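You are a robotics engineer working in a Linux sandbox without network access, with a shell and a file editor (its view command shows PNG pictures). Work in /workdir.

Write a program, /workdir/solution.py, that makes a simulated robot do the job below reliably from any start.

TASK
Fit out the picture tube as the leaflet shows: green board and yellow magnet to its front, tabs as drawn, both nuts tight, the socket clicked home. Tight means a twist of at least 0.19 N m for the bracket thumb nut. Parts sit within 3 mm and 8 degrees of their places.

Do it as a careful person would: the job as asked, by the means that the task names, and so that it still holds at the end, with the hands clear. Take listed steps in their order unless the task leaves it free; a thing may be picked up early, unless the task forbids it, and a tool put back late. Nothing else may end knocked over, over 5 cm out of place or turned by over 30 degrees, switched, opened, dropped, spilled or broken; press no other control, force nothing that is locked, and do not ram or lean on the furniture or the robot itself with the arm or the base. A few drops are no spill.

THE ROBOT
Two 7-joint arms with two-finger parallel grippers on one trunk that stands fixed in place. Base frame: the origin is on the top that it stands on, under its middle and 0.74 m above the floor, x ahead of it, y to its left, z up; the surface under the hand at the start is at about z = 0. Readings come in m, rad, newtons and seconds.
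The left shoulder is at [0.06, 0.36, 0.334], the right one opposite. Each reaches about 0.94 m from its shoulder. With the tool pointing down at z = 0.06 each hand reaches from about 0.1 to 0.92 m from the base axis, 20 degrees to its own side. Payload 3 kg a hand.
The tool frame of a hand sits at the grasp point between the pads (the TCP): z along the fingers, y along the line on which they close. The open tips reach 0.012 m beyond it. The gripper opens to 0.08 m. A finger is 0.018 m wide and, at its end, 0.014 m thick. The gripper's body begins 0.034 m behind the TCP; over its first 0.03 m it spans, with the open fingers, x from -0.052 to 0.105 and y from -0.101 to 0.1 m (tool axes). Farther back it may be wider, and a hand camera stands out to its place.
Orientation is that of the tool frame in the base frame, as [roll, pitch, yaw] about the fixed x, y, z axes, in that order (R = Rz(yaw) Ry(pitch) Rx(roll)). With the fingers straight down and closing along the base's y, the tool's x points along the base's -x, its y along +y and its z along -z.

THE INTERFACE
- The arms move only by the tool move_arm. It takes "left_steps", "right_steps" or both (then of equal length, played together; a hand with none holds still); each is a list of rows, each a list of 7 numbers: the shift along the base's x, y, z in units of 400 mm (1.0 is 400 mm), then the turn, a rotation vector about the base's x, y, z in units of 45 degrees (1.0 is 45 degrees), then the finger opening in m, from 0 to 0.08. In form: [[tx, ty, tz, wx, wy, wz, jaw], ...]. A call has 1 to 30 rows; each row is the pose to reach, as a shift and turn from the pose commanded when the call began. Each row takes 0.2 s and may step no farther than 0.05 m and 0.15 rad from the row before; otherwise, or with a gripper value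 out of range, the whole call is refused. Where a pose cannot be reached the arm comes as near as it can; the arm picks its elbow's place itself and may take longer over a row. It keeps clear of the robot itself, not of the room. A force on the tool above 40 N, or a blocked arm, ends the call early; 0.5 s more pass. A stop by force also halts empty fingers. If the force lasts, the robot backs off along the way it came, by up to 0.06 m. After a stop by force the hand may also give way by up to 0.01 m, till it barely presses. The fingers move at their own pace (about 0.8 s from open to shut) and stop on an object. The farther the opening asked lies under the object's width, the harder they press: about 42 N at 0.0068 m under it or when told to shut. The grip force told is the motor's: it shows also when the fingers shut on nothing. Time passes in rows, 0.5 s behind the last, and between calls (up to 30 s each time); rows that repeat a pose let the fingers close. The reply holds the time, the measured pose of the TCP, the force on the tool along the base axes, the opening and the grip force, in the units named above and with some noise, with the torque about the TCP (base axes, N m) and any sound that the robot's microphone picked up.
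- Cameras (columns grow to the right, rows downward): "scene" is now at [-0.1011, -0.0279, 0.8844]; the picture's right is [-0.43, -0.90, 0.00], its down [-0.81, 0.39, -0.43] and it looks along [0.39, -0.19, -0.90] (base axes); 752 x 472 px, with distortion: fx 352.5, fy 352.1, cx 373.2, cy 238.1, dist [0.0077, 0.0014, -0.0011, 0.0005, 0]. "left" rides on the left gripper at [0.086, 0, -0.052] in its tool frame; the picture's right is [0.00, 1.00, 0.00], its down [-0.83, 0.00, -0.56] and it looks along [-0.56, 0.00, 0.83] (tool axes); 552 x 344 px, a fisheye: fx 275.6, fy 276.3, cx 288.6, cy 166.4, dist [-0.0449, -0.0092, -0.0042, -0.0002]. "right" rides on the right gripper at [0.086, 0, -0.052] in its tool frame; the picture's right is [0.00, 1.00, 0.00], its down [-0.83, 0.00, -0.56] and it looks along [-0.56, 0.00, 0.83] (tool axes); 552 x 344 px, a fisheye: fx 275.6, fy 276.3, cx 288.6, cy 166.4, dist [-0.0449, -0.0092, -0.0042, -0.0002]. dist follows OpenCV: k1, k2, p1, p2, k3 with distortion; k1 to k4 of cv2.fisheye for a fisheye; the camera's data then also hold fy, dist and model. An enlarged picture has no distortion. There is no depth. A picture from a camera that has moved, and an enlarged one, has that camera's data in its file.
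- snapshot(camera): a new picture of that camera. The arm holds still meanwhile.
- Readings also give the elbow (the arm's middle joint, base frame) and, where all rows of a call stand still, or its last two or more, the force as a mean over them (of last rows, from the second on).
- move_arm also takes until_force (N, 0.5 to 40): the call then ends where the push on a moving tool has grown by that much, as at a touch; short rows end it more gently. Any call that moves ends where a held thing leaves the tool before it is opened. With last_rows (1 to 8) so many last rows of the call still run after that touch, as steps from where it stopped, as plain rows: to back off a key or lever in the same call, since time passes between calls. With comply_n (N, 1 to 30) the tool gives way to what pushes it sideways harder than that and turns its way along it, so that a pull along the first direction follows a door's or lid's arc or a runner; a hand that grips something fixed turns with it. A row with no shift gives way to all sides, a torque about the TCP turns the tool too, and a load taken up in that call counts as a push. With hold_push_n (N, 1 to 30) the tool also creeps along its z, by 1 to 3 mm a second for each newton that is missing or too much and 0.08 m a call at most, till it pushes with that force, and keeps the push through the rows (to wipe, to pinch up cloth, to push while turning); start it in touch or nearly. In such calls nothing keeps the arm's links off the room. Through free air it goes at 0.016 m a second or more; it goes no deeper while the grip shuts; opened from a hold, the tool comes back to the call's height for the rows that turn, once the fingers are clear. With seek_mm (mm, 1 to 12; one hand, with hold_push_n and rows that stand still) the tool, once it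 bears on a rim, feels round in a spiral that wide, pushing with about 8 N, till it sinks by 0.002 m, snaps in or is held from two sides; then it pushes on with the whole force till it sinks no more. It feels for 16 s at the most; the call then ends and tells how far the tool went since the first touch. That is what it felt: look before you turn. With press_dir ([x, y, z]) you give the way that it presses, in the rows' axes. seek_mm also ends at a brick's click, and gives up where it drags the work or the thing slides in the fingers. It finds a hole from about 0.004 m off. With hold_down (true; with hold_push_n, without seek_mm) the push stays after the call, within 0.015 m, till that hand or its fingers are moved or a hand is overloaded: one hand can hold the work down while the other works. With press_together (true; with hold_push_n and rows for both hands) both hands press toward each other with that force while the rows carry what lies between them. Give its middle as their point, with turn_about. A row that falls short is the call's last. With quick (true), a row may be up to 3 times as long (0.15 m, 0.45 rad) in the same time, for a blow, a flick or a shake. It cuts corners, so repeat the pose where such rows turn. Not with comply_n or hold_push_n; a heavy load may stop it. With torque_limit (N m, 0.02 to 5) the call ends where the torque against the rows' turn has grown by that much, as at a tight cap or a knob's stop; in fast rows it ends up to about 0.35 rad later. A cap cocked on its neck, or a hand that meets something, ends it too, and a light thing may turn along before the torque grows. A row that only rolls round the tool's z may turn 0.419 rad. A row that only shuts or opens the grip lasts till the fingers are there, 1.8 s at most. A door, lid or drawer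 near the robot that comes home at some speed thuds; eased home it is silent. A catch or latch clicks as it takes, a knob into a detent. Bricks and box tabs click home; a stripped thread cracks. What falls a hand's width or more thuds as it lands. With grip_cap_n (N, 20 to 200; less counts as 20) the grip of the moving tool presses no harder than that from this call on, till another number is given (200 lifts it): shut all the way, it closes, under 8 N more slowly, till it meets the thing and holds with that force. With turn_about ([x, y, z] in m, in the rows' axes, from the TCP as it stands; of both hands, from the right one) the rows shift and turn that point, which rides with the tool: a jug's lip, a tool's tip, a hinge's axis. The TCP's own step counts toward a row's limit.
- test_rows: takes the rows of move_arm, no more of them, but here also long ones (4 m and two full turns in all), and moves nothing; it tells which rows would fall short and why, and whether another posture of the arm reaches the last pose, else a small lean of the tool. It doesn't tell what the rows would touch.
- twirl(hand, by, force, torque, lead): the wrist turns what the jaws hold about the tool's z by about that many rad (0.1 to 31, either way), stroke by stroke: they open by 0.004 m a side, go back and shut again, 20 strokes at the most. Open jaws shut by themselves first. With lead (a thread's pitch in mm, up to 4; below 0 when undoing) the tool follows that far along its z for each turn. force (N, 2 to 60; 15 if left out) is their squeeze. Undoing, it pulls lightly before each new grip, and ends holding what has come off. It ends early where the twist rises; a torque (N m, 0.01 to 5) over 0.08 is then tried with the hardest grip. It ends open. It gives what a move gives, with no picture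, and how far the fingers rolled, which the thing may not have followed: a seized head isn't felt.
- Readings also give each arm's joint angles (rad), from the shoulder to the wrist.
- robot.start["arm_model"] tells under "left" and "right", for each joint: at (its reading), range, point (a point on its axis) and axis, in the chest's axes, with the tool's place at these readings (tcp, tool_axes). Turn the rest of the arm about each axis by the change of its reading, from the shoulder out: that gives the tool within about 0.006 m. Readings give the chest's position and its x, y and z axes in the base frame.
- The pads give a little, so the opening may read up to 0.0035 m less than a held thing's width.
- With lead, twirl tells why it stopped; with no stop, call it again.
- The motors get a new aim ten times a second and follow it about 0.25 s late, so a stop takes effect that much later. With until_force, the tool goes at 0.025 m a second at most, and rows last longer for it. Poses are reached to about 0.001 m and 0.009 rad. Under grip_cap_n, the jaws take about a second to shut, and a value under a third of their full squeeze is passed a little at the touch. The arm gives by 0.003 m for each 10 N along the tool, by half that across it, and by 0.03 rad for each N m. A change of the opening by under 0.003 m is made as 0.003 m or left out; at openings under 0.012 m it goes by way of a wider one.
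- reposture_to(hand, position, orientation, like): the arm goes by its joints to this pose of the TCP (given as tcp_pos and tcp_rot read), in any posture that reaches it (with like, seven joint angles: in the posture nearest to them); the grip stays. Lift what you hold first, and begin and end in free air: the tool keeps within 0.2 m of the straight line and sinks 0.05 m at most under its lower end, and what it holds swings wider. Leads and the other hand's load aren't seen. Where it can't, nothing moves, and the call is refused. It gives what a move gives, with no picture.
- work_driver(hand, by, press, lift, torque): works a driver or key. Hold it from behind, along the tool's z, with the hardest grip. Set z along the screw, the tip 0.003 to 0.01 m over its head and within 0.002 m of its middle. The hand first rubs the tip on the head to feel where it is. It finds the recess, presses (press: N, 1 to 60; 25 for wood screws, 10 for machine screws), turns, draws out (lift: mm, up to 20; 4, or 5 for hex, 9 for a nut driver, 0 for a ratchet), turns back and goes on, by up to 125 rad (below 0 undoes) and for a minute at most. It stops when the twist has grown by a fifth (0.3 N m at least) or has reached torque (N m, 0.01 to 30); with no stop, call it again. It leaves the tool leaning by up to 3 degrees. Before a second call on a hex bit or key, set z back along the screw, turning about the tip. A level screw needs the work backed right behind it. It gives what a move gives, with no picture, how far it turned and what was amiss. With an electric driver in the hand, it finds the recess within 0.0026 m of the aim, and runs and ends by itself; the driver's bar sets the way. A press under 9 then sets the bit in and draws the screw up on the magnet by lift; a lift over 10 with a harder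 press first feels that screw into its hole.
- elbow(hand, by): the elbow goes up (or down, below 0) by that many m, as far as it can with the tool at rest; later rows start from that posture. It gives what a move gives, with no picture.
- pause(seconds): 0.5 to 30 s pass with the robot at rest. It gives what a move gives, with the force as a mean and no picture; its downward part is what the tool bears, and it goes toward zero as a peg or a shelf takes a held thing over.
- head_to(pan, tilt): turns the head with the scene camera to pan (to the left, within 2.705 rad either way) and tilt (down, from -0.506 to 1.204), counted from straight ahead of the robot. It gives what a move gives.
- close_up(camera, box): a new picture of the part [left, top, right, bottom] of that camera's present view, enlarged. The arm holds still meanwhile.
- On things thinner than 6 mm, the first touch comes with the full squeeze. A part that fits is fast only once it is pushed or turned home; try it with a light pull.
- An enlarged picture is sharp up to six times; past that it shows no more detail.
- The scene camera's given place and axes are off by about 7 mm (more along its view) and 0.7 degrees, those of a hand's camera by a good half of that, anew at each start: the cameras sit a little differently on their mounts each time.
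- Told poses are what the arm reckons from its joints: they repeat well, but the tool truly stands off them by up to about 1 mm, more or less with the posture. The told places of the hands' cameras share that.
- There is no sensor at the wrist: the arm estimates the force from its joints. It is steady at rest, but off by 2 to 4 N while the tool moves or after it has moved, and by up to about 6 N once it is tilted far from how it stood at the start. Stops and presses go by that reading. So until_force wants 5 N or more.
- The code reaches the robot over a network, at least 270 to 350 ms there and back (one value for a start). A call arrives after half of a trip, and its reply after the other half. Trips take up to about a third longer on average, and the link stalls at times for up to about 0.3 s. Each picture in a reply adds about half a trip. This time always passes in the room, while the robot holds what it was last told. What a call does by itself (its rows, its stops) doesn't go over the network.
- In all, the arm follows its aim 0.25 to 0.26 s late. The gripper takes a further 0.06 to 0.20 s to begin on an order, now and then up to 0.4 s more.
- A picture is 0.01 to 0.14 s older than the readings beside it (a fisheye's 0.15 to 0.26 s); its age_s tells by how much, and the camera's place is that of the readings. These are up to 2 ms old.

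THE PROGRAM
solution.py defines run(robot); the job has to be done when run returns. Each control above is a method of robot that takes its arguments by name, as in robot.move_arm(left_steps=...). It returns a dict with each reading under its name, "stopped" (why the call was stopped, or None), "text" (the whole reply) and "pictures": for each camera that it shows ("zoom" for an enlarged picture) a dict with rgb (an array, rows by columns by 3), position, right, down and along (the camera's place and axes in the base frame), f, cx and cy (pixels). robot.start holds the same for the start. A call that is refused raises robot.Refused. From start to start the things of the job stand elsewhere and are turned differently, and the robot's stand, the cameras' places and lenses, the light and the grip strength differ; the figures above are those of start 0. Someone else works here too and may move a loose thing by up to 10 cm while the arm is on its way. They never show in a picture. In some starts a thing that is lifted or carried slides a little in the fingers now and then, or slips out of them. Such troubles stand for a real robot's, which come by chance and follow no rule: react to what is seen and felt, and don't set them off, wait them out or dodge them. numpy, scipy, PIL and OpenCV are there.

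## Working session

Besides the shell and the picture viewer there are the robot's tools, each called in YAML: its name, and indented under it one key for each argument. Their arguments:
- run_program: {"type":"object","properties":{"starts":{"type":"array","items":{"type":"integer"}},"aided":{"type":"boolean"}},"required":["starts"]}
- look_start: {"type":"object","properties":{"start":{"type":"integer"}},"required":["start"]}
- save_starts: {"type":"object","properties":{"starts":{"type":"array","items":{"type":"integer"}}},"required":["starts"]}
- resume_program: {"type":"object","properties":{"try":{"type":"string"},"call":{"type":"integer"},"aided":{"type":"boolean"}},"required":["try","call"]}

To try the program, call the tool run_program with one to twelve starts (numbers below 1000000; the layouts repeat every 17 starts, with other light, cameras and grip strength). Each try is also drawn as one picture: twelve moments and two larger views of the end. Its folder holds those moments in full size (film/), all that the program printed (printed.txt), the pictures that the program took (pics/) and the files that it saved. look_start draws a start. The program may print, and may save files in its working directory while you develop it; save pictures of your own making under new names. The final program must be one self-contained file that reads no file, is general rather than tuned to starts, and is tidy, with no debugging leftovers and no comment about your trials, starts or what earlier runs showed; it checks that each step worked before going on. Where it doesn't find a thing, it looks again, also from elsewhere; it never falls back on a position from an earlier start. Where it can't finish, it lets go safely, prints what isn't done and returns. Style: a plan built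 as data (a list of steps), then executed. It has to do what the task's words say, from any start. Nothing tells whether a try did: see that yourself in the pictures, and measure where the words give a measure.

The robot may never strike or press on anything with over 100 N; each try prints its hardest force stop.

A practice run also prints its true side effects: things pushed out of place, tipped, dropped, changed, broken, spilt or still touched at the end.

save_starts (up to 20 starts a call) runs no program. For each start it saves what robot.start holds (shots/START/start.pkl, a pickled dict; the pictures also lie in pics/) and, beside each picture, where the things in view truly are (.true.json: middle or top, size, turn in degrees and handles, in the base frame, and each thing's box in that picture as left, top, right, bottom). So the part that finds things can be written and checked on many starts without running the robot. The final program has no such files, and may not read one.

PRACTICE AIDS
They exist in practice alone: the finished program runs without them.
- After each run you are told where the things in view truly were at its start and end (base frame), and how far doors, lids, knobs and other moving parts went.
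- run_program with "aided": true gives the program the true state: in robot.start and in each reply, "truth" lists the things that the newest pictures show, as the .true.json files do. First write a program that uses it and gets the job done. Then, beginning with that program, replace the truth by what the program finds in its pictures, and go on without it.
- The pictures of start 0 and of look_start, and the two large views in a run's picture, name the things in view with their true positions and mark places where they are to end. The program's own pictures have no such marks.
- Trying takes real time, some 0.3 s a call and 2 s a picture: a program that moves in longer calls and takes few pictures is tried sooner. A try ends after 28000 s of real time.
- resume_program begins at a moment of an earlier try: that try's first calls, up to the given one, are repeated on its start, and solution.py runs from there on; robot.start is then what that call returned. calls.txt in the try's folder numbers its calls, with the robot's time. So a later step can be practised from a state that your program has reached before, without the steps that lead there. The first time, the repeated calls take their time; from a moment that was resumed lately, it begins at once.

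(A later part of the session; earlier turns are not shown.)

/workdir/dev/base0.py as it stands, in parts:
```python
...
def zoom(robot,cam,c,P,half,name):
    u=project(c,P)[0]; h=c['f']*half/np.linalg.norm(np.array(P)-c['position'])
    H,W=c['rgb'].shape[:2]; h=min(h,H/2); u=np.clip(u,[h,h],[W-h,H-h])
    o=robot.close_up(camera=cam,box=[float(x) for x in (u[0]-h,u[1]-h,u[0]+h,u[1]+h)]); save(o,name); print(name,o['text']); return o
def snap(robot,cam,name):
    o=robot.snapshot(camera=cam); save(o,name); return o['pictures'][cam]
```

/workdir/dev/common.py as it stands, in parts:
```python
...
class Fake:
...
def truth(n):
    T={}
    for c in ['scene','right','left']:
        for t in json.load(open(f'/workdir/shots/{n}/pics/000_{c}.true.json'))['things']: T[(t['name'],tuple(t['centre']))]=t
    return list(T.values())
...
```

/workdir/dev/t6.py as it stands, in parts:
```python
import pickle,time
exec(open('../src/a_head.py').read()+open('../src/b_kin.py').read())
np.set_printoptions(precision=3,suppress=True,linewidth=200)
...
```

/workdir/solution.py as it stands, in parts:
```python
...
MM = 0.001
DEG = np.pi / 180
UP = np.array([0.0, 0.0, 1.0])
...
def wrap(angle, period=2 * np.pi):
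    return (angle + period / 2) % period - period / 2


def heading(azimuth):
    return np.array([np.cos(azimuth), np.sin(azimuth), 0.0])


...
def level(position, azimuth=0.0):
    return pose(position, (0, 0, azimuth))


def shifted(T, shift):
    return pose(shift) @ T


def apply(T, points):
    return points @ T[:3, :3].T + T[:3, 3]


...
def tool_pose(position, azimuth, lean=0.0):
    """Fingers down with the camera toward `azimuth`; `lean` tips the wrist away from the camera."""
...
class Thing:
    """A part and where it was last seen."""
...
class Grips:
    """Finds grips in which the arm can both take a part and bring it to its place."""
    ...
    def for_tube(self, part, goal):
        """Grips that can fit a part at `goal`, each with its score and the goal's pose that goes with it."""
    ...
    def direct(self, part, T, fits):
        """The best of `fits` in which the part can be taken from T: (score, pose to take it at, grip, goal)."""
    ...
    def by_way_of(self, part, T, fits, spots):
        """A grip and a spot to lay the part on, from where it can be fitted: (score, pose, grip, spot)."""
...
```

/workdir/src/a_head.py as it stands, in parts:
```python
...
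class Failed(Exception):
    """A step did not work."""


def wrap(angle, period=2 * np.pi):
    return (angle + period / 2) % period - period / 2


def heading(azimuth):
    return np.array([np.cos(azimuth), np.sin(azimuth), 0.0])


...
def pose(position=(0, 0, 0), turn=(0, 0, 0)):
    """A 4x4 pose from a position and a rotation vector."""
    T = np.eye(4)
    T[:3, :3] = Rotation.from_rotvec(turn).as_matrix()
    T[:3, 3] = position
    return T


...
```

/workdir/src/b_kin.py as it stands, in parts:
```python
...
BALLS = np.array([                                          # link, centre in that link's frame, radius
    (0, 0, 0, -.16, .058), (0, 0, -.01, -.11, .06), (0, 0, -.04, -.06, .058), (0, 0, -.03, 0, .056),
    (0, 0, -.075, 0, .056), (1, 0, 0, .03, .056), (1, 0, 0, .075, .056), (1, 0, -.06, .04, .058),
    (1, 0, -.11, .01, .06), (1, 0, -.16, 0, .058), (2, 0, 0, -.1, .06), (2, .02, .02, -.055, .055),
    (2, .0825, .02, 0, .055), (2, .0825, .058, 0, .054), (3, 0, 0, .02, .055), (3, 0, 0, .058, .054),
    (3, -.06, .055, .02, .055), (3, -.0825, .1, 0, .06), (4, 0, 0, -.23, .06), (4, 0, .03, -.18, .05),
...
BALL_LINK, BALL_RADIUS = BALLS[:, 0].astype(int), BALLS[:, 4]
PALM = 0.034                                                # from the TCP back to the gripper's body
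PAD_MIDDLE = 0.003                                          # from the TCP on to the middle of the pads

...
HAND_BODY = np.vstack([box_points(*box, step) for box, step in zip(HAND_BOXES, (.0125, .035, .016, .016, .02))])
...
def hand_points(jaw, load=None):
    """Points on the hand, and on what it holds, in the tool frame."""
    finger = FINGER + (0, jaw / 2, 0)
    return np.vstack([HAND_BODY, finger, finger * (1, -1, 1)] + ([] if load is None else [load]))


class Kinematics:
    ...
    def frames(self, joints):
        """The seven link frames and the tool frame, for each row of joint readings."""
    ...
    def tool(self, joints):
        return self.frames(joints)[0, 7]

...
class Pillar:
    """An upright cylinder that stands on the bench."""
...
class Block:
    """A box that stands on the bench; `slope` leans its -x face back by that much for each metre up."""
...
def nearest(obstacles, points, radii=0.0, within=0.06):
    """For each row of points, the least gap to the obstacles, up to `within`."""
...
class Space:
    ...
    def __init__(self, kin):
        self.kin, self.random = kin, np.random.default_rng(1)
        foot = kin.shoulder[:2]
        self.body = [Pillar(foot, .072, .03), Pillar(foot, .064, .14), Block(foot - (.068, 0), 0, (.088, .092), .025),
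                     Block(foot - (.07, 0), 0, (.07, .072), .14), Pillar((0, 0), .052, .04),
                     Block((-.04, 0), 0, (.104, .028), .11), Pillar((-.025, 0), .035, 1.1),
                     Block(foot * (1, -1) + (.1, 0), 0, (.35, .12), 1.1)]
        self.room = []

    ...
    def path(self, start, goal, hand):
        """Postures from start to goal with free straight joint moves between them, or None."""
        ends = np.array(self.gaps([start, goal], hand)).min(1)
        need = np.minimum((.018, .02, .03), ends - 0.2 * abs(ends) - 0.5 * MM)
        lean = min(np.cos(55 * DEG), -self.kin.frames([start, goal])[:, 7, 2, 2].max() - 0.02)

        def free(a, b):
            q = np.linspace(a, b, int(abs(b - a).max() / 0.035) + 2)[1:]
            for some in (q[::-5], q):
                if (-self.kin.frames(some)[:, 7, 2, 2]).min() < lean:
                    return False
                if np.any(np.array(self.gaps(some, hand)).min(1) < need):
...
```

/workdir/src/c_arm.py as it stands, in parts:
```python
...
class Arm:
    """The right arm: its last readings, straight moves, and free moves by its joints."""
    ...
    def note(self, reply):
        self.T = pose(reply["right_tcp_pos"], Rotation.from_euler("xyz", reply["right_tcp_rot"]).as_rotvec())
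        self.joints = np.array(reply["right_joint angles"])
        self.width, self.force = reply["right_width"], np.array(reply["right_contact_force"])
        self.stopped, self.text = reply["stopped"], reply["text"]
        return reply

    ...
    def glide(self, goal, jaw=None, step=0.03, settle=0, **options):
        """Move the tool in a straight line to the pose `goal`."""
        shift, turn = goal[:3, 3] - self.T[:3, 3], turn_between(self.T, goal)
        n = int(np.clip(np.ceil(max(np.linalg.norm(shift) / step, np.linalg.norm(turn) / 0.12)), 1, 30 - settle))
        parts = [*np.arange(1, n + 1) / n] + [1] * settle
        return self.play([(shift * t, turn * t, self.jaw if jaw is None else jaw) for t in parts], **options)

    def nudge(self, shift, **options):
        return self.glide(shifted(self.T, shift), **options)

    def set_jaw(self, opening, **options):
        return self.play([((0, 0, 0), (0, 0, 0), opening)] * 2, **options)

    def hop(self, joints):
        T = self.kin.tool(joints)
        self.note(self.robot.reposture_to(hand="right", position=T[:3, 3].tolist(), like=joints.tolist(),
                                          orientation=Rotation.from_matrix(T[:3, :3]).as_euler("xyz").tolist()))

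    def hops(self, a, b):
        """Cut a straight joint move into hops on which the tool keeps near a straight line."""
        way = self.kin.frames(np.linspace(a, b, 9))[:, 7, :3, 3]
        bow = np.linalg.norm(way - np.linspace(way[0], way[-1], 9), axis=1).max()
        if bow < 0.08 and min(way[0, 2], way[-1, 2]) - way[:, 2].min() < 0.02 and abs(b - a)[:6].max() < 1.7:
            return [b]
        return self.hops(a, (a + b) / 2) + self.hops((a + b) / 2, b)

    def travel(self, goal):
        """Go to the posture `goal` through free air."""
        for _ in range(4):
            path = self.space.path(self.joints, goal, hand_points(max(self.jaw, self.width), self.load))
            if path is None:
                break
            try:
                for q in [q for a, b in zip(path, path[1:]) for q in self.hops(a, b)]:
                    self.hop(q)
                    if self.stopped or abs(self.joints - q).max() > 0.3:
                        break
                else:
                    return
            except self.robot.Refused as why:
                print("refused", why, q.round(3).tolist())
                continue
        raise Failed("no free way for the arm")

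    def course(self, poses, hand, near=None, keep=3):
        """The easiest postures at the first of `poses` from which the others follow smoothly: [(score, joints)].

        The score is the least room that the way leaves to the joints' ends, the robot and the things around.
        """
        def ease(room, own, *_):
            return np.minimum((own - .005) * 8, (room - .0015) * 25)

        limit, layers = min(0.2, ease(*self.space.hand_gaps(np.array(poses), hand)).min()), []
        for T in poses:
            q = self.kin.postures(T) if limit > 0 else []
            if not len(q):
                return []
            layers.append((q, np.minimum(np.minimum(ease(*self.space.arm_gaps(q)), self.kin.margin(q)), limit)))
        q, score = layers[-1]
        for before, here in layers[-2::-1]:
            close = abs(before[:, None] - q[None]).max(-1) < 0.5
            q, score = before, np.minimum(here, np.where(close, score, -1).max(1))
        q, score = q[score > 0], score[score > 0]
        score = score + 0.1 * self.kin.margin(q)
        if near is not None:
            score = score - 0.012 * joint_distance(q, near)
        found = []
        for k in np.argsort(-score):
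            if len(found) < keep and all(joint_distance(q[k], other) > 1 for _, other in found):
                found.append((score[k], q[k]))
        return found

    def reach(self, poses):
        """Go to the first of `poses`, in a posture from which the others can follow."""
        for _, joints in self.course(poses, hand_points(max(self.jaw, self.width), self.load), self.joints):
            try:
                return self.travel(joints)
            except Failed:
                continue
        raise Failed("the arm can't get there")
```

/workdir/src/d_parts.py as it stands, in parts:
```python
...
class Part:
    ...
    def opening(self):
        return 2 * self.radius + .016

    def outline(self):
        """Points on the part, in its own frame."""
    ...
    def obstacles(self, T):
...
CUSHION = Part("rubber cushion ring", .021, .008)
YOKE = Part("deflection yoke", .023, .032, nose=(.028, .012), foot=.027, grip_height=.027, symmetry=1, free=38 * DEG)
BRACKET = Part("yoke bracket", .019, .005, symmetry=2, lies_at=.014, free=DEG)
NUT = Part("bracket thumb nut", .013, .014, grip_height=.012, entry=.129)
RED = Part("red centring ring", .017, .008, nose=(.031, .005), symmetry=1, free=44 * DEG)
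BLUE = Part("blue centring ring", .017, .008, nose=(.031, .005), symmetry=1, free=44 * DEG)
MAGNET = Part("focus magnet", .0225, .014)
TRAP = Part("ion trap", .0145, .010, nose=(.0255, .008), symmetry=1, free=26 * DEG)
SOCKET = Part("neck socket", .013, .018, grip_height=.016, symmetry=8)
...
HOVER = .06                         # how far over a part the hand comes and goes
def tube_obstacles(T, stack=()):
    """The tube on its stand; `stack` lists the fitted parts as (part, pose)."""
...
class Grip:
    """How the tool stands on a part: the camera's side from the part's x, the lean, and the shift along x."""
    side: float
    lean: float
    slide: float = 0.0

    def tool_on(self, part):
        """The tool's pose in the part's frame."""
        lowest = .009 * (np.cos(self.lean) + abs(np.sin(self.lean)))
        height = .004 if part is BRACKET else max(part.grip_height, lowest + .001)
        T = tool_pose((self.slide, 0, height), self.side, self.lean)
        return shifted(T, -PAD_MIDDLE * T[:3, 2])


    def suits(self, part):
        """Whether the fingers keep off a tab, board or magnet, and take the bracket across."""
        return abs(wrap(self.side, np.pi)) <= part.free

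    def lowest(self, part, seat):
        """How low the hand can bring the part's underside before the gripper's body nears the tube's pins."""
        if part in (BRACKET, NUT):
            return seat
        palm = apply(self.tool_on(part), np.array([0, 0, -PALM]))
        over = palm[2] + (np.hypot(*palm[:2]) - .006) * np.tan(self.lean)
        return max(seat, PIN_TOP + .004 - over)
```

run_program:
  starts: [1]
  aided: true

```text
start 1: the program ran to its end; ended at 18 s after 15 calls; force stops 0; side effects: none; picture: runs/009_start1/film.png
truly, at the start (base frame, m): rubber cushion ring middle [0.097, -0.021, 0.004], turned -6.0 degrees; deflection yoke middle [0.066, -0.154, 0.016], turned -62.0 degrees; yoke bracket middle [0.271, -0.389, 0.017], turned -8.0 degrees; red centring ring middle [0.344, -0.07, 0.004], turned 168.0 degrees; blue centring ring middle [0.155, -0.15, 0.004], turned -177.0 degrees; focus magnet middle [0.214, -0.097, 0.007], turned -96.0 degrees; ion trap middle [0.288, 0.028, 0.005], turned -23.0 degrees; bracket thumb nut middle [0.179, -0.461, 0.007], turned -74.0 degrees; bracket thumb nut middle [0.286, -0.461, 0.007], turned -102.0 degrees; neck socket middle [0.378, -0.471, 0.009], turned -89.0 degrees; bracket rest middle [0.271, -0.389, 0.007], turned -98.0 degrees; picture tube middle [0.257, -0.25, 0.086], turned -90.0 degrees; tall glass tube middle [0.229, -0.548, 0.053], turned -90.0 degrees; picture tube leaflet middle [0.55, -0.211, 0.133], turned -101.0 degrees; yellow coil can middle [0.177, -0.548, 0.037], turned -90.0 degrees; black metal tube middle [0.229, -0.598, 0.036], turned -90.0 degrees
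truly, at the end (base frame, m): rubber cushion ring middle [0.097, -0.021, 0.004], turned -6.0 degrees; deflection yoke middle [0.066, -0.154, 0.016], turned -62.0 degrees; yoke bracket middle [0.271, -0.389, 0.017], turned -8.0 degrees; red centring ring middle [0.344, -0.07, 0.004], turned 168.0 degrees; blue centring ring middle [0.155, -0.15, 0.004], turned -177.0 degrees; focus magnet middle [0.214, -0.097, 0.007], turned -96.0 degrees; ion trap middle [0.288, 0.028, 0.005], turned -23.0 degrees; bracket thumb nut middle [0.179, -0.461, 0.007], turned -74.0 degrees; bracket thumb nut middle [0.286, -0.461, 0.007], turned -102.0 degrees; neck socket middle [0.378, -0.471, 0.009], turned -89.0 degrees; bracket rest middle [0.271, -0.389, 0.007], turned -98.0 degrees; tall glass tube middle [0.229, -0.548, 0.053], turned -90.0 degrees; yellow coil can middle [0.177, -0.548, 0.037], turned -90.0 degrees; tube shield middle [0.125, -0.548, 0.043], turned -90.0 degrees; black metal tube middle [0.229, -0.598, 0.036], turned -90.0 degrees; red metal tube middle [0.177, -0.598, 0.036], turned -90.0 degrees
[ 0.113 -0.009 -0.365  2.665  0.007  1.271  0.005]
(165, 50) [ 0.165 -0.421  0.016] my gap [0.019] (row 15: the arm would meet the robot's body; short by 0.004 m and 0.0 rad; no clear posture reaches the last pose from here)
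(165, 45) [ 0.175 -0.421  0.016] my gap [0.019] (row 13: the arm would meet the robot's body; short by 0.004 m and 0.0 rad; no clear posture reaches the last pose from here)
(165, 40) [ 0.185 -0.421  0.016] my gap [0.019] (row 11: the arm would meet the robot's body; short by 0.003 m and 0.0 rad; no clear posture reaches the last pose from here)
(147, 50) [ 0.16  -0.421  0.016] my gap [0.017] (row 16: the arm would meet the robot's body; short by 0.006 m and 0.0 rad; no clear posture reaches the last pose from here; it d
(120, 50) [ 0.165 -0.421  0.016] my gap [0.019] (row 15: the arm would meet the robot's body; short by 0.004 m and 0.0 rad; no clear posture reaches the last pose from here; it d
(100, 50) [ 0.165 -0.421  0.016] my gap [0.012] (row 15: the arm would meet the robot's body; short by 0.007 m and 0.0 rad; no clear posture reaches the last pose from here; it d
[(np.float64(0.09648736964074207), array([-1.313,  0.252,  0.993,  2.718,  2.763, -0.488,  0.56 ])), (np.float64(0.09304101038198243), array([ 0.388,  0.237, -0.943,  2.72 , -2.741, -0.491, -0.408])), (np.float64(0.09115954368751125), array([ 1.791, -0.265, -2.102,  2.722,  2.73 , -0.493,  0.6  ]))]
[-1.307  0.246  0.986  2.721  2.768 -0.485  0.555]
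(-30, -20) [ 0.17  -0.421  0.016] my gap [0.028] (row 12: the arm would meet the robot's body; short by 0.006 m and 0.0 rad; no clear posture reaches the last pose from here)
(-30, -10) [ 0.18  -0.421  0.016] my gap [0.027] (row 10: the arm would meet the robot's body; short by 0.008 m and 0.0 rad; no clear posture reaches the last pose from here)
(-30, 0) [ 0.19  -0.421  0.016] my gap [0.027] (row 8: the arm would meet the robot's body; short by 0.008 m and 0.0 rad; no clear posture reaches the last pose from here)
```

```bash
cd /workdir; python3 - <<'E'
s=open('src/b_kin.py').read()
a=s.index('        self.body = ['); b=s.index('        self.room = []')
s=s[:a]+'''        self.body = [Pillar(foot, .068, .14), Block(foot - (.068, 0), 0, (.078, .082), .02),
                     Block(foot - (.07, 0), 0, (.07, .07), .14), Block(foot * (1, -1) + (.1, 0), 0, (.35, .12), 1.1),
                     Pillar((0, 0), .032, .02), Block((-.04, 0), 0, (.076, .01), .088), Pillar((-.02, 0), .03, 1.1)]
'''+s[b:]
s=s.replace("need = np.minimum((.018, .02, .03), ends - 0.2 * abs(ends) - 0.5 * MM)","floor = np.array([0, SELF_GAP, 0])\n        need = np.minimum((.018, .033, .03), ends - 0.2 * abs(ends - floor) - 0.5 * MM)")
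s=s.replace("PAD_MIDDLE = 0.003 ","SELF_GAP = 0.022                                            # what the arm itself keeps from the robot's body\nPAD_MIDDLE = 0.003 ")
open('src/b_kin.py','w').write(s)
s=open('src/c_arm.py').read()
s=s.replace("(own - .005) * 8","(own - SELF_GAP) * 11")
open('src/c_arm.py','w').write(s)
s=open('src/d_parts.py').read()
a=s.index('    def tool_on'); b=s.index('    def lowest')
s=s[:a]+'''    def pad_drop(self):
        """How far the pads' lowest corner hangs under their middle."""
        return .009 * (np.cos(self.lean) + abs(np.sin(self.lean)))

    def height_on(self, part):
        """Height of the pads' middle over the part's underside, with the whole hand clear of the bench."""
        body = (HAND_BODY - (0, 0, PAD_MIDDLE)) @ tool_pose((0, 0, 0), 0, self.lean)[2, :3]
        return max(part.grip_height, max(self.pad_drop() + .001, .002 - body.min()) - part.lies_at)

    def tool_on(self, part):
        """The tool's pose in the part's frame."""
        T = tool_pose(heading(self.side) * self.slide + UP * self.height_on(part), self.side, self.lean)
        return shifted(T, -PAD_MIDDLE * T[:3, 2])

    def suits(self, part):
        """Whether the pads get enough of the part, and keep off its tab, board or magnet."""
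        overlap = part.height - self.height_on(part) + self.pad_drop()
        return overlap > .0045 and abs(wrap(self.side, np.pi)) <= part.free

'''+s[b:]
s=s.replace('''"""How the tool stands on a part: the camera's side from the part's x, the lean, and the shift along x."""''','''"""How the tool stands on a part: the camera's side from the part's x, the lean, and the shift to that side."""''')
s=s.replace('.019, .005, symmetry=2','.019, .005, grip_height=.005, symmetry=2')
open('src/d_parts.py','w').write(s)
E
cat > dev/log.py <<'E'

# ---------------------------------------------------------------- development log
import pickle, time
np.set_printoptions(precision=4, suppress=True, linewidth=220)
class Logged:
    def __init__(s, robot):
        s.r=robot; s.start=robot.start; s.Refused=robot.Refused; s.n=0; s.truth={}; s.tag=''; s.shots=[]; s.learn(robot.start)
    def learn(s,o):
        for t in o.get('truth') or []:
            k=t['name']
            if k=='bracket thumb nut':
                old=[q for q in s.truth if q.startswith(k)]
                near=[q for q in old if np.linalg.norm(np.subtract(s.truth[q]['centre'],t['centre']))<0.02]
                k=near[0] if near else k+str(len(old))
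            s.truth[k]=t
    def __getattr__(s,name):
        f=getattr(s.r,name)
        def call(**kw):
            t=time.time()
            try: o=f(**kw)
            except s.Refused as e:
                print('   REFUSED',name,str(e)[:200]); raise
            s.n+=1; s.learn(o)
            extra=[l for l in o['text'].split('\n') if not l.startswith(('left','right_','chest','head','time','right joints allow')) and 'of its own' not in l]
            if name in('snapshot','close_up'): print('   #%d %s %s'%(s.n,name,s.tag),flush=True)
            elif 'right_tcp_pos' in o:
                print('   #%d %s t=%.0f (%.1f) p=%s w=%.4f F=%s Tz=%s'%(s.n,name[:6],o['time_s'],time.time()-t,o['right_tcp_pos'],o['right_width'],o['right_contact_force'],o['right_ft_torque'][2]),*(['q=%s'%np.round(o['right_joint angles'],2).tolist()] if name=='reposture_to' else []),o['stopped'] or '',*extra,flush=True)
            return o
        return call
E
cat > dev/proto.py <<'E'
PARTS={p.name:p for p in (CUSHION,YOKE,BRACKET,NUT,RED,BLUE,MAGNET,TRAP,SOCKET)}
def part_pose(t):
    p=PARTS[t['name']]; az=(t['yaw']-(0 if p is BRACKET else 90))*DEG
    c=np.array(t['centre'],float); c[2]=t['foot_top_z'][0]
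    if p.nose: c-=heading(az)*(p.nose[0]-max(p.radius,p.foot))/2
    return level(c,az)
def project(c,P):
    v=np.atleast_2d(P)-c['position']; x,y,z=v@c['right'],v@c['down'],v@c['along']
    r=np.hypot(x,y)+1e-12; t=np.arctan2(r,z); k=c['dist']
    d=t*(1+k[0]*t**2+k[1]*t**4+k[2]*t**6+k[3]*t**8)/r
    return np.c_[c['cx']+c['f']*x*d,c['cy']+c['fy']*y*d]
class Job:
    def __init__(s,robot):
        s.r=robot; s.arm=Arm(robot); s.G=Grips(s.arm); s.stack=[]; s.lens=None; s.fixed=[]; s.things=[]; s.log=[]
    def zoom(s,P,half,tag):
        s.r.tag=tag
        if s.lens is None:
            c=s.r.snapshot(camera='right')['pictures']['right']; s.lens=c; s.Tl=s.arm.T
        c=s.lens; M=s.Tl@np.linalg.inv(s.arm.T); Q=apply(M,np.array(P,float))
        u=project(c,Q)[0]; h=min(171,c['f']*half/np.linalg.norm(Q-c['position'])); u=np.clip(u,[h,h],[552-h,344-h])
        o=s.r.close_up(camera='right',box=[float(x) for x in (u[0]-h,u[1]-h,u[0]+h,u[1]+h)])
        s.keep(o,tag); return o
    def keep(s,o,tag):
        pic=list(o['pictures'].values())[0]
        pickle.dump(dict(pic=pic,T=s.arm.T,tag=tag,truth=o.get('truth'),width=s.arm.width,joints=s.arm.joints),open('v%03d_%s.pkl'%(s.r.n,tag),'wb'))
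    def snap(s,tag):
        s.r.tag=tag; o=s.r.snapshot(camera='right'); s.lens=o['pictures']['right']; s.Tl=s.arm.T; s.keep(o,tag)
    def room(s,without=None):
        s.arm.space.room=s.fixed+tube_obstacles(s.tube,s.stack)+[o for t in s.things if t is not without for o in t.part.obstacles(t.T)]
    def survey(s):
        st=s.r.start; A=s.arm
        d=np.array([0.42,0.36,0.35])-st['left_tcp_pos']; n=int(np.linalg.norm(d)/0.045)+1
        s.r.move_arm(left_steps=[[*map(float,d*(i+1)/n/0.4),0,0,0,0.08] for i in range(n)])
        A.space.room=[Block((0.3,-0.3),0,(0.5,0.8),0.18),Block((0.6,-0.3),0,(0.16,0.8),0.27,0.5),Block((0.45,-0.95),0,(0.16,0.35),0.27,0.5)]
        for k,(p,az,lean) in enumerate([((0.30,-0.56,0.33),180,35),((0.28,-0.13,0.33),180,35),((0.6,-0.35,0.36),180,45)]):
            A.reach([tool_pose(p,az*DEG,lean*DEG)]); s.snap('survey%d'%k)
        tr=s.r.truth; c=tr['picture tube']['centre']; ty=c[1]; s.tube=level((0.26,ty,0),np.pi)
        s.things=[Thing(PARTS[t['name']],part_pose(t)) for t in tr.values() if t['name'] in PARTS]
        s.fixed=[Block((0.125,ty-0.323),0,(0.135,0.055),0.105),Block((0.15,ty-0.6),0,(0.1,0.2),0.11),Block((0.414,ty-0.565),0,(0.097,0.21),0.265,0.5),Block((0.564,ty+0.63),0,(0.097,0.21),0.265,0.5)]
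        t=tr['picture tube leaflet']; s.fixed.append(Block(t['centre'],(t['yaw']+90)*DEG,(0.097,0.21),0.265,0.5))
        t=tr['bracket rest']; s.fixed.append(Block(t['centre'],t['yaw']*DEG,(0.022,0.045),0.014))
        print([t.part.name for t in s.things]); s.room()
    def take(s,th,at,grip):
        A=s.arm; part=th.part; tool=at@grip.tool_on(part); k=part.name.split()[-2]
        A.set_jaw(part.opening())
        s.room(); A.reach([shifted(tool,UP*HOVER),shifted(tool,UP*HOVER/2)]); s.room(th)
        s.zoom(at[:3,3],0.1 if part is BRACKET else 0.045,'pre_'+k)
        A.glide(shifted(tool,UP*0.012)); A.glide(tool,until_force=10)
        A.set_jaw(0.0,grip_cap_n=20 if part is CUSHION else 200)
        A.nudge(UP*HOVER); A.load=apply(np.linalg.inv(grip.tool_on(part)),part.outline())
        s.things=[t for t in s.things if t is not th]
    def lay(s,part,spot,grip):
        A=s.arm; tool=spot@grip.tool_on(part)
        A.reach([shifted(tool,UP*HOVER),shifted(tool,UP*HOVER/2)])
        A.glide(shifted(tool,UP*0.012)); A.glide(tool,until_force=8); A.set_jaw(part.opening()); A.load=None; A.nudge(UP*HOVER)
        th=Thing(part,spot); s.things.append(th); return th
    def fetch(s,part,goal):
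        th=[t for t in s.things if t.part is part][0]; s.room(th); ty=s.tube[1,3]
        fits=s.G.for_tube(part,goal); d=s.G.direct(part,th.T,fits); print(part.name,'direct',d[0],d[2],fits[0][0])
        if d[0]<min(0.06,0.7*fits[0][0]) and part is not BRACKET:
            grid=np.array([(x,y,0) for x in np.arange(0.2,0.43,0.02) for y in np.arange(ty-0.25,ty+0.35,0.02)])
            gap=nearest(s.arm.space.room,grid[:,None],0,0.12); gap[np.hypot(grid[:,0]-.06,grid[:,1]+.36)<0.3]=0
            w=s.G.by_way_of(part,th.T,fits,[th.T[:3,3],grid[np.argmax(gap)]]); print(' by way',w[0],w[2])
            if w[0]>d[0]:
                s.take(th,w[1],w[2]); th=s.lay(part,w[3],w[2]); s.room(th); d=s.G.direct(part,th.T,fits)
        s.take(th,d[1],d[2]); return d[2],d[3]
    def fit(s,part,z,a):
        A=s.arm; k=part.name.split()[-2]
        goal=s.tube@level((0,0,z),a*DEG)
        grip,goal=s.fetch(part,goal); tool=goal@grip.tool_on(part)
        at=lambda h: shifted(tool,UP*(h-z))
        low=grip.lowest(part,z)
        A.reach([at(part.entry+0.008),at((part.entry+low)/2)])
        s.zoom(goal[:3,3]*(1,1,0)+UP*0.175,0.1 if part is BRACKET else 0.04,'over_'+k)
        A.glide(at(low-(0.004 if low==z else 0)),until_force=25 if part is SOCKET else 8,step=0.005)
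        print('  underside at',A.T[2,3]-tool[2,3]+z,'low',low)
        s.zoom(goal[:3,3]*(1,1,0)+UP*low,0.1 if part is BRACKET else 0.04,'down_'+k)
        A.set_jaw(part.opening()); A.load=None
        A.glide(at(part.entry+0.008))
        o=s.zoom(goal[:3,3],0.1 if part is BRACKET else 0.045,'done_'+k)
        print('  truth',[(t['centre'],t['yaw'],t['tilt'],t['foot_top_z']) for t in o['truth'] if t['name']==part.name])
        s.stack.append((part,goal)); s.room()
E
cat > dev/mk.sh <<'E'
#!/bin/bash
# mk.sh extra files... -> solution.py
cd /workdir; cat src/[a-y]_*.py "$@" > solution.py; python3 -c "import ast;ast.parse(open('/workdir/solution.py').read())"
E
chmod +x dev/mk.sh
cat > dev/r1.py <<'E'
def run(robot):
    J=Job(Logged(robot)); J.survey()
    J.fit(CUSHION,.067,0); J.fit(YOKE,.075,0); J.fit(BRACKET,.107,90)
E
dev/mk.sh dev/log.py dev/proto.py dev/r1.py
```

```text
(no output)
```

run_program:
  starts: [15]
  aided: true

```text
start 15: the program crashed; ended at 31 s after 19 calls; force stops 2, the hardest at 40 N; side effects: none; picture: runs/010_start15/film.png
truly, at the start (base frame, m): rubber cushion ring middle [0.294, -0.23, 0.004], turned 54.0 degrees; deflection yoke middle [0.266, -0.306, 0.016], turned -91.0 degrees; yoke bracket middle [0.224, -0.584, 0.017], turned 7.0 degrees; red centring ring middle [0.306, -0.137, 0.004], turned -54.0 degrees; blue centring ring middle [0.366, -0.227, 0.004], turned 73.0 degrees; focus magnet middle [0.166, -0.137, 0.007], turned -115.0 degrees; ion trap middle [0.353, -0.296, 0.005], turned 81.0 degrees; bracket thumb nut middle [0.336, -0.581, 0.007], turned -172.0 degrees; bracket thumb nut middle [0.174, -0.661, 0.007], turned -92.0 degrees; neck socket middle [0.391, -0.546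, 0.009], turned -86.0 degrees; picture tube leaflet middle [0.568, -0.399, 0.133], turned -103.0 degrees; picture tube middle [0.257, -0.45, 0.086], turned -90.0 degrees; bracket rest middle [0.224, -0.584, 0.007], turned -83.0 degrees; turret leaflet middle [0.564, 0.18, 0.133], turned -90.0 degrees; tall glass tube middle [0.229, -0.748, 0.053], turned -90.0 degrees; detent star middle [0.32, -0.04, 0.006], turned -90.0 degrees
truly, at the end (base frame, m): rubber cushion ring middle [0.294, -0.23, 0.004], turned 54.0 degrees; deflection yoke middle [0.266, -0.306, 0.016], turned -91.0 degrees; yoke bracket middle [0.224, -0.584, 0.017], turned 7.0 degrees; red centring ring middle [0.306, -0.137, 0.004], turned -54.0 degrees; blue centring ring middle [0.366, -0.227, 0.004], turned 73.0 degrees; focus magnet middle [0.166, -0.137, 0.007], turned -115.0 degrees; ion trap middle [0.353, -0.296, 0.005], turned 81.0 degrees; bracket thumb nut middle [0.336, -0.581, 0.007], turned -172.0 degrees; bracket thumb nut middle [0.174, -0.661, 0.007], turned -92.0 degrees; neck socket middle [0.391, -0.546, 0.009], turned -86.0 degrees; green channel strip middle [0.324, 0.34, 0.039], turned -90.0 degrees; brown channel strip middle [0.324, 0.3, 0.039], turned -90.0 degrees; white channel strip middle [0.274, 0.34, 0.039], turned -90.0 degrees; red channel strip middle [0.274, 0.3, 0.039], turned -90.0 degrees; turret leaflet middle [0.564, 0.18, 0.133], turned -90.0 degrees; teal channel strip middle [0.224, 0.34, 0.039], turned -90.0 degrees
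runk or arm so far: 72 N stops so far: 8, the hardest at 40 N
   #16 repost t=26 (1.9) p=[0.5149, -0.4286, 0.5833] w=0.0800 F=[0.0, 2.4, 0.2] Tz=0.12 q=[1.76, -0.55, -1.41, 1.28, -0.32, 2.24, 0.31]  hardest press of base, trunk or arm so far: 72 N stops so far: 8, the hardest at 40 N
   #17 repost t=28 (1.2) p=[0.5671, -0.4139, 0.4739] w=0.0800 F=[1.7, 0.0, -0.8] Tz=-0.1 q=[2.15, -0.99, -1.41, 1.19, -0.63, 2.41, 0.6] stopped (right hand): the force on the tool passed its limit at 40 N (the readings are from after the stop); the commanded pose is now the measured one the right wrist leant on something, up to 107 N hardest press of base, trunk or arm so far: 107 N stops so far: 9, the hardest at 40 N stopped (right hand): the force on the tool passed its limit at 40 N (the readings are from after the stop); the commanded pose is now the measured one
   #18 repost t=29 (0.7) p=[0.5677, -0.4136, 0.4734] w=0.0800 F=[2.6, 1.6, -0.5] Tz=0.08 q=[2.15, -0.99, -1.41, 1.2, -0.63, 2.4, 0.6] stopped (right hand): the arm was blocked (hand on something outside); the commanded pose is now the measured one the right wrist leant on something, up to 48 N hardest press of base, trunk or arm so far: 107 N stops so far: 10, the hardest at 40 N stopped (right hand): the arm was blocked (hand on something outside); the commanded pose is now the measured one
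   #19 repost t=31 (2.1) p=[0.557, -0.4136, 0.4722] w=0.0800 F=[2.0, 0.2, -0.7] Tz=0.06 q=[2.09, -1.0, -1.38, 1.27, -0.61, 2.38, 0.62] stopped (right hand): the arm was blocked (hand on something outside); the commanded pose is now the measured one the right wrist leant on something, up to 37 N hardest press of base, trunk or arm so far: 107 N stops so far: 11, the hardest at 40 N stopped (right hand): the arm was blocked (hand on something outside); the commanded pose is now the measured one
Traceback (most recent call last):
  File "solution.py", line 733, in run
    J=Job(Logged(robot)); J.survey()
                          ~~~~~~~~^^
  File "solution.py", line 685, in survey
    A.reach([tool_pose(p,az*DEG,lean*DEG)]); s.snap('survey%d'%k)
    ~~~~~~~^^^^^^^^^^^^^^^^^^^^^^^^^^^^^^^^
  File "solution.py", line 433, in reach
    raise Failed("the arm can't get there")
<run_path>.Failed: the arm can't get there
```

View /workdir/runs/010_start15/film.png

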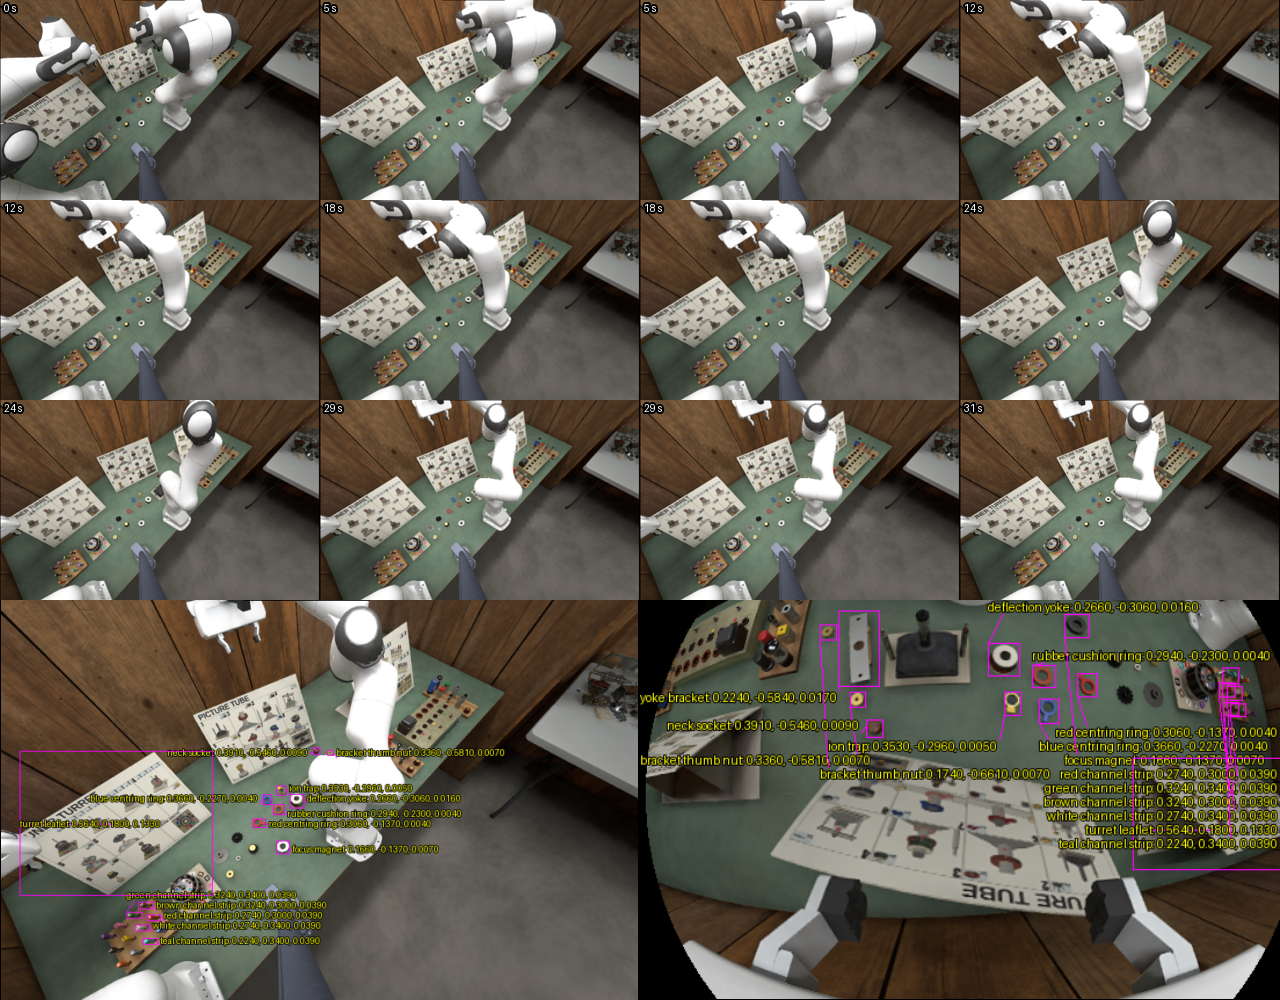

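```bash
cd /workdir; cut -c1-260 runs/010_start15/printed.txt | head -18; ls runs/010_start15/film
```

```text
   #1 move_a t=3 (1.8) p=[0.4319, -0.5094, 0.2835] w=0.0800 F=[1.7, 0.0, 0.1] Tz=0.14 
   #2 repost t=5 (1.2) p=[0.2998, -0.5607, 0.3301] w=0.0800 F=[3.2, -1.0, -0.3] Tz=-0.16 q=[-0.36, -0.38, -0.13, 2.45, -0.31, 1.63, -0.4] 
   #3 snapshot survey0
   #4 repost t=9 (2.9) p=[0.2798, -0.1301, 0.3305] w=0.0800 F=[1.2, -2.5, -1.2] Tz=-0.18 q=[1.25, -0.48, -0.6, 2.48, 0.15, 1.53, 0.73] 
   #5 snapshot survey1
   #6 repost t=12 (2.0) p=[0.5516, -0.2765, 0.3846] w=0.0800 F=[1.8, -1.8, -1.5] Tz=-0.15 q=[0.51, 0.31, -0.44, 1.52, 0.14, 2.02, 0.08] stopped (right hand): the force on the tool passed its limit at 40 N (the readings are from after the stop); the commanded p
   #7 repost t=13 (1.5) p=[0.5513, -0.2767, 0.385] w=0.0800 F=[0.5, -0.9, -2.5] Tz=-0.18 q=[0.51, 0.31, -0.44, 1.52, 0.14, 2.02, 0.08] stopped (right hand): the arm was blocked (hand on something outside); the commanded pose is now the measured one the right w
   #8 repost t=14 (0.7) p=[0.5508, -0.2765, 0.3851] w=0.0800 F=[0.5, -0.5, -2.1] Tz=-0.25 q=[0.51, 0.31, -0.44, 1.52, 0.14, 2.03, 0.08] stopped (right hand): the arm was blocked (hand on something outside); the commanded pose is now the measured one the right 
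   #9 repost t=16 (0.8) p=[0.5504, -0.2765, 0.3855] w=0.0800 F=[1.0, -0.3, -1.6] Tz=-0.2 q=[0.51, 0.31, -0.44, 1.52, 0.14, 2.03, 0.07] stopped (right hand): the arm was blocked (hand on something outside); the commanded pose is now the measured one the right w
   #10 repost t=17 (0.7) p=[0.5503, -0.2764, 0.3855] w=0.0800 F=[2.1, 1.0, -1.2] Tz=0.0 q=[0.51, 0.31, -0.44, 1.52, 0.14, 2.03, 0.07] stopped (right hand): the arm was blocked (hand on something outside); the commanded pose is now the measured one the right wr
   #11 repost t=18 (0.8) p=[0.5502, -0.2764, 0.3856] w=0.0800 F=[2.7, 0.8, -0.4] Tz=0.04 q=[0.51, 0.31, -0.44, 1.52, 0.14, 2.03, 0.06] stopped (right hand): the arm was blocked (hand on something outside); the commanded pose is now the measured one the right w
   #12 repost t=19 (1.8) p=[0.55, -0.2757, 0.3854] w=0.0800 F=[2.0, 0.7, -0.2] Tz=-0.03 q=[0.51, 0.31, -0.43, 1.52, 0.14, 2.03, 0.06] stopped (right hand): the arm was blocked (hand on something outside); the commanded pose is now the measured one the right wr
   #13 repost t=20 (0.7) p=[0.5495, -0.2753, 0.3859] w=0.0800 F=[2.5, 1.7, 0.0] Tz=0.05 q=[0.51, 0.31, -0.43, 1.52, 0.14, 2.04, 0.06] stopped (right hand): the arm was blocked (hand on something outside); the commanded pose is now the measured one the right wr
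   #14 repost t=22 (1.1) p=[0.4741, -0.2636, 0.5947] w=0.0800 F=[0.9, 0.9, -0.6] Tz=0.0 q=[0.78, -0.09, -0.48, 1.43, -0.1, 2.15, 0.23]  the right wrist leant on something, up to 6 N hardest press of base, trunk or arm so far: 72 N stops so far: 8, the hardest 
   #15 repost t=24 (1.4) p=[0.4374, -0.3591, 0.6743] w=0.0800 F=[2.6, 1.7, 0.6] Tz=0.01 q=[1.37, -0.46, -0.88, 1.33, -0.32, 2.26, 0.38]  hardest press of base, trunk or arm so far: 72 N stops so far: 8, the hardest at 40 N
   #16 repost t=26 (1.9) p=[0.5149, -0.4286, 0.5833] w=0.0800 F=[0.0, 2.4, 0.2] Tz=0.12 q=[1.76, -0.55, -1.41, 1.28, -0.32, 2.24, 0.31]  hardest press of base, trunk or arm so far: 72 N stops so far: 8, the hardest at 40 N
   #17 repost t=28 (1.2) p=[0.5671, -0.4139, 0.4739] w=0.0800 F=[1.7, 0.0, -0.8] Tz=-0.1 q=[2.15, -0.99, -1.41, 1.19, -0.63, 2.41, 0.6] stopped (right hand): the force on the tool passed its limit at 40 N (the readings are from after the stop); the commanded p
   #18 repost t=29 (0.7) p=[0.5677, -0.4136, 0.4734] w=0.0800 F=[2.6, 1.6, -0.5] Tz=0.08 q=[2.15, -0.99, -1.41, 1.2, -0.63, 2.4, 0.6] stopped (right hand): the arm was blocked (hand on something outside); the commanded pose is now the measured one the right wr
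00_0s.png
01_5s.png
02_5s.png
03_12s.png
04_12s.png
05_18s.png
06_18s.png
07_24s.png
08_24s.png
09_29s.png
10_29s.png
11_31s.png
```

```bash
cd /workdir; python3 - <<'E'
s=open('src/c_arm.py').read()
a=s.index('    def travel(self'); b=s.index('    def course(self')
s=s[:a]+'''    def travel(self, goal):
        """Go to the posture `goal` through free air; after a touch, go back and give that way up."""
        for _ in range(3):
            path = self.space.path(self.joints, goal, hand_points(max(self.jaw, self.width), self.load))
            if path is None:
                break
            try:
                for q in [q for a, b in zip(path, path[1:]) for q in self.hops(a, b)]:
                    before = self.joints
                    self.hop(q)
                    if self.stopped:
                        self.hop(before)
                        raise Bumped("the arm was stopped on its way")
                    if abs(self.joints - q).max() > 0.3:
                        break
                else:
                    return
            except self.robot.Refused:
                continue
        raise NoWay("no free way for the arm")

'''+s[b:]
s=s.replace('''            except Failed:
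                continue
        raise Failed("the arm can't get there")''','''            except NoWay:
                continue
        raise NoWay("the arm can't get there")''')
open('src/c_arm.py','w').write(s)
s=open('src/a_head.py').read()
s=s.replace('''    """A step did not work."""
''','''    """A step did not work."""


class NoWay(Failed):
    """The arm has no free way to a pose."""


class Bumped(Failed):
    """The arm met something."""
''')
open('src/a_head.py','w').write(s)
s=open('dev/proto.py').read()
s=s.replace("((0.6,-0.35,0.36),180,45)","((0.55,-0.35,0.35),0,0)").replace("A.space.room=[Block((0.3","A.space.room=[WALL,Block((0.3").replace("s.fixed=[Block((0.125","s.fixed=[WALL,Block((0.125")
s="WALL=Block((1.24,-0.3),0,(0.5,1.5),1.5)\n"+s
open('dev/proto.py','w').write(s)
E
cd dev; python3 - <<'E'
from common import *
A=Arm(Fake(15))
for q in ([0.51, 0.31, -0.44, 1.52, 0.14, 2.02, 0.08],[2.15, -0.99, -1.41, 1.19, -0.63, 2.41, 0.6]):
    F=A.kin.frames(np.array(q)); balls=(F[:, BALL_LINK, :3, :3] @ BALLS[:, 1:4, None])[..., 0] + F[:, BALL_LINK][..., :3, 3]
    print((balls[0,:,0]+BALL_RADIUS).max(), apply(F[0,7],HAND_BODY)[:,0].max())
E
./mk.sh dev/log.py dev/proto.py dev/r1.py
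```

```text
0.7518835275452989 0.6627388408928496
0.7514121909730045 0.6729050186517848
```

run_program:
  starts: [15]
  aided: true

```text
start 15: the program crashed; ended at 79 s after 51 calls; force stops 0; side effects: pt bracket is still touched; picture: runs/011_start15/film.png
truly, at the start (base frame, m): rubber cushion ring middle [0.294, -0.23, 0.004], turned 54.0 degrees; deflection yoke middle [0.266, -0.306, 0.016], turned -91.0 degrees; yoke bracket middle [0.224, -0.584, 0.017], turned 7.0 degrees; red centring ring middle [0.306, -0.137, 0.004], turned -54.0 degrees; blue centring ring middle [0.366, -0.227, 0.004], turned 73.0 degrees; focus magnet middle [0.166, -0.137, 0.007], turned -115.0 degrees; ion trap middle [0.353, -0.296, 0.005], turned 81.0 degrees; bracket thumb nut middle [0.336, -0.581, 0.007], turned -172.0 degrees; bracket thumb nut middle [0.174, -0.661, 0.007], turned -92.0 degrees; neck socket middle [0.391, -0.546, 0.009], turned -86.0 degrees; picture tube leaflet middle [0.568, -0.399, 0.133], turned -103.0 degrees; picture tube middle [0.257, -0.45, 0.086], turned -90.0 degrees; bracket rest middle [0.224, -0.584, 0.007], turned -83.0 degrees; turret leaflet middle [0.564, 0.18, 0.133], turned -90.0 degrees; tall glass tube middle [0.229, -0.748, 0.053], turned -90.0 degrees; detent star middle [0.32, -0.04, 0.006], turned -90.0 degrees
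truly, at the end (base frame, m): rubber cushion ring middle [0.257, -0.449, 0.072], turned -33.0 degrees; deflection yoke middle [0.257, -0.45, 0.092], turned -83.0 degrees; yoke bracket middle [0.225, -0.584, 0.077], turned 7.0 degrees; red centring ring middle [0.306, -0.137, 0.004], turned -54.0 degrees; blue centring ring middle [0.366, -0.227, 0.004], turned 73.0 degrees; focus magnet middle [0.166, -0.137, 0.007], turned -115.0 degrees; ion trap middle [0.353, -0.296, 0.005], turned 81.0 degrees; bracket thumb nut middle [0.336, -0.581, 0.007], turned -172.0 degrees; bracket thumb nut middle [0.174, -0.661, 0.007], turned -92.0 degrees; neck socket middle [0.391, -0.546, 0.009], turned -86.0 degrees; bracket rest middle [0.225, -0.584, 0.007], turned -83.0 degrees; yellow coil can middle [0.177, -0.748, 0.037], turned -90.0 degrees; tube shield middle [0.125, -0.748, 0.043], turned -90.0 degrees; tall glass tube middle [0.229, -0.748, 0.053], turned -90.0 degrees; picture tube middle [0.257, -0.45, 0.086], turned -90.0 degrees; left tube block middle [0.125, -0.773, 0.008], turned -90.0 degrees
tion
   #37 move_a t=61 (3.0) p=[0.2612, -0.4487, 0.1784] w=0.0443 F=[2.3, 0.9, -5.2] Tz=-0.15 stopped in row 8 (right hand): the force on the tool changed by as much as was asked; the commanded pose now lies on the row's line, as far along as the tool got stopped in row 8 (right hand): the force on the tool changed by as much as was asked; the commanded pose now lies on the row's line, as far along as the tool got
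  underside at 0.14910186667064307 low 0.10573452808176936
   #38 close_up down_deflection
   #39 move_a t=63 (1.9) p=[0.262, -0.4494, 0.1795] w=0.0623 F=[3.3, -0.2, -3.0] Tz=-0.17 
   #40 move_a t=64 (1.4) p=[0.2616, -0.4503, 0.2096] w=0.0623 F=[2.0, -1.6, -1.1] Tz=-0.26 
   #41 close_up done_deflection
  truth [([0.257, -0.45, 0.092], -83.0, 0, [0.076, 0.108])]
yoke bracket direct 0.1200503160023071 Grip(side=0, lean=0.7853981633974483, slide=-0.06) 0.2392946736221506
   #42 move_a t=66 (1.3) p=[0.2619, -0.4502, 0.209] w=0.0543 F=[0.1, -0.6, -1.4] Tz=-0.07 
   #43 repost t=69 (2.2) p=[0.3984, -0.6055, 0.1832] w=0.0543 F=[0.5, 3.8, 1.1] Tz=-0.08 q=[0.56, -0.64, -1.39, 2.74, -1.41, 0.56, -1.13] 
   #44 repost t=72 (2.1) p=[0.3253, -0.5801, 0.1577] w=0.0543 F=[2.5, 4.4, -1.0] Tz=-0.12 q=[0.62, -0.84, -2.08, 2.65, -2.39, -0.3, -2.09] 
   #45 repost t=73 (0.9) p=[0.1623, -0.5914, 0.0812] w=0.0543 F=[0.7, 0.8, 0.0] Tz=0.04 q=[0.45, -0.76, -2.42, 2.6, -2.71, -0.43, -2.56] 
   #46 close_up pre_yoke
   #47 move_a t=75 (0.9) p=[0.1624, -0.591, 0.0327] w=0.0543 F=[1.1, 2.8, -0.2] Tz=-0.07 
   #48 move_a t=76 (1.6) p=[0.162, -0.5922, 0.0209] w=0.0543 F=[1.8, 3.3, 0.4] Tz=-0.11 
   #49 move_a t=78 (1.4) p=[0.1621, -0.5923, 0.0209] w=0.0376 F=[1.9, 3.2, 0.7] Tz=-0.13 
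   #50 move_a t=79 (1.3) p=[0.163, -0.5918, 0.0818] w=0.0376 F=[1.9, 2.7, -1.9] Tz=-0.06 
Traceback (most recent call last):
  File "solution.py", line 746, in run
    J.fit(CUSHION,.067,0); J.fit(YOKE,.075,0); J.fit(BRACKET,.107,90)
                                               ~~~~~^^^^^^^^^^^^^^^^^
  File "solution.py", line 734, in fit
    A.reach([at(part.entry+0.008),at((part.entry+low)/2)])
    ~~~~~~~^^^^^^^^^^^^^^^^^^^^^^^^^^^^^^^^^^^^^^^^^^^^^^^
  File "solution.py", line 444, in reach
    raise NoWay("the arm can't get there")
<run_path>.NoWay: the arm can't get there
```

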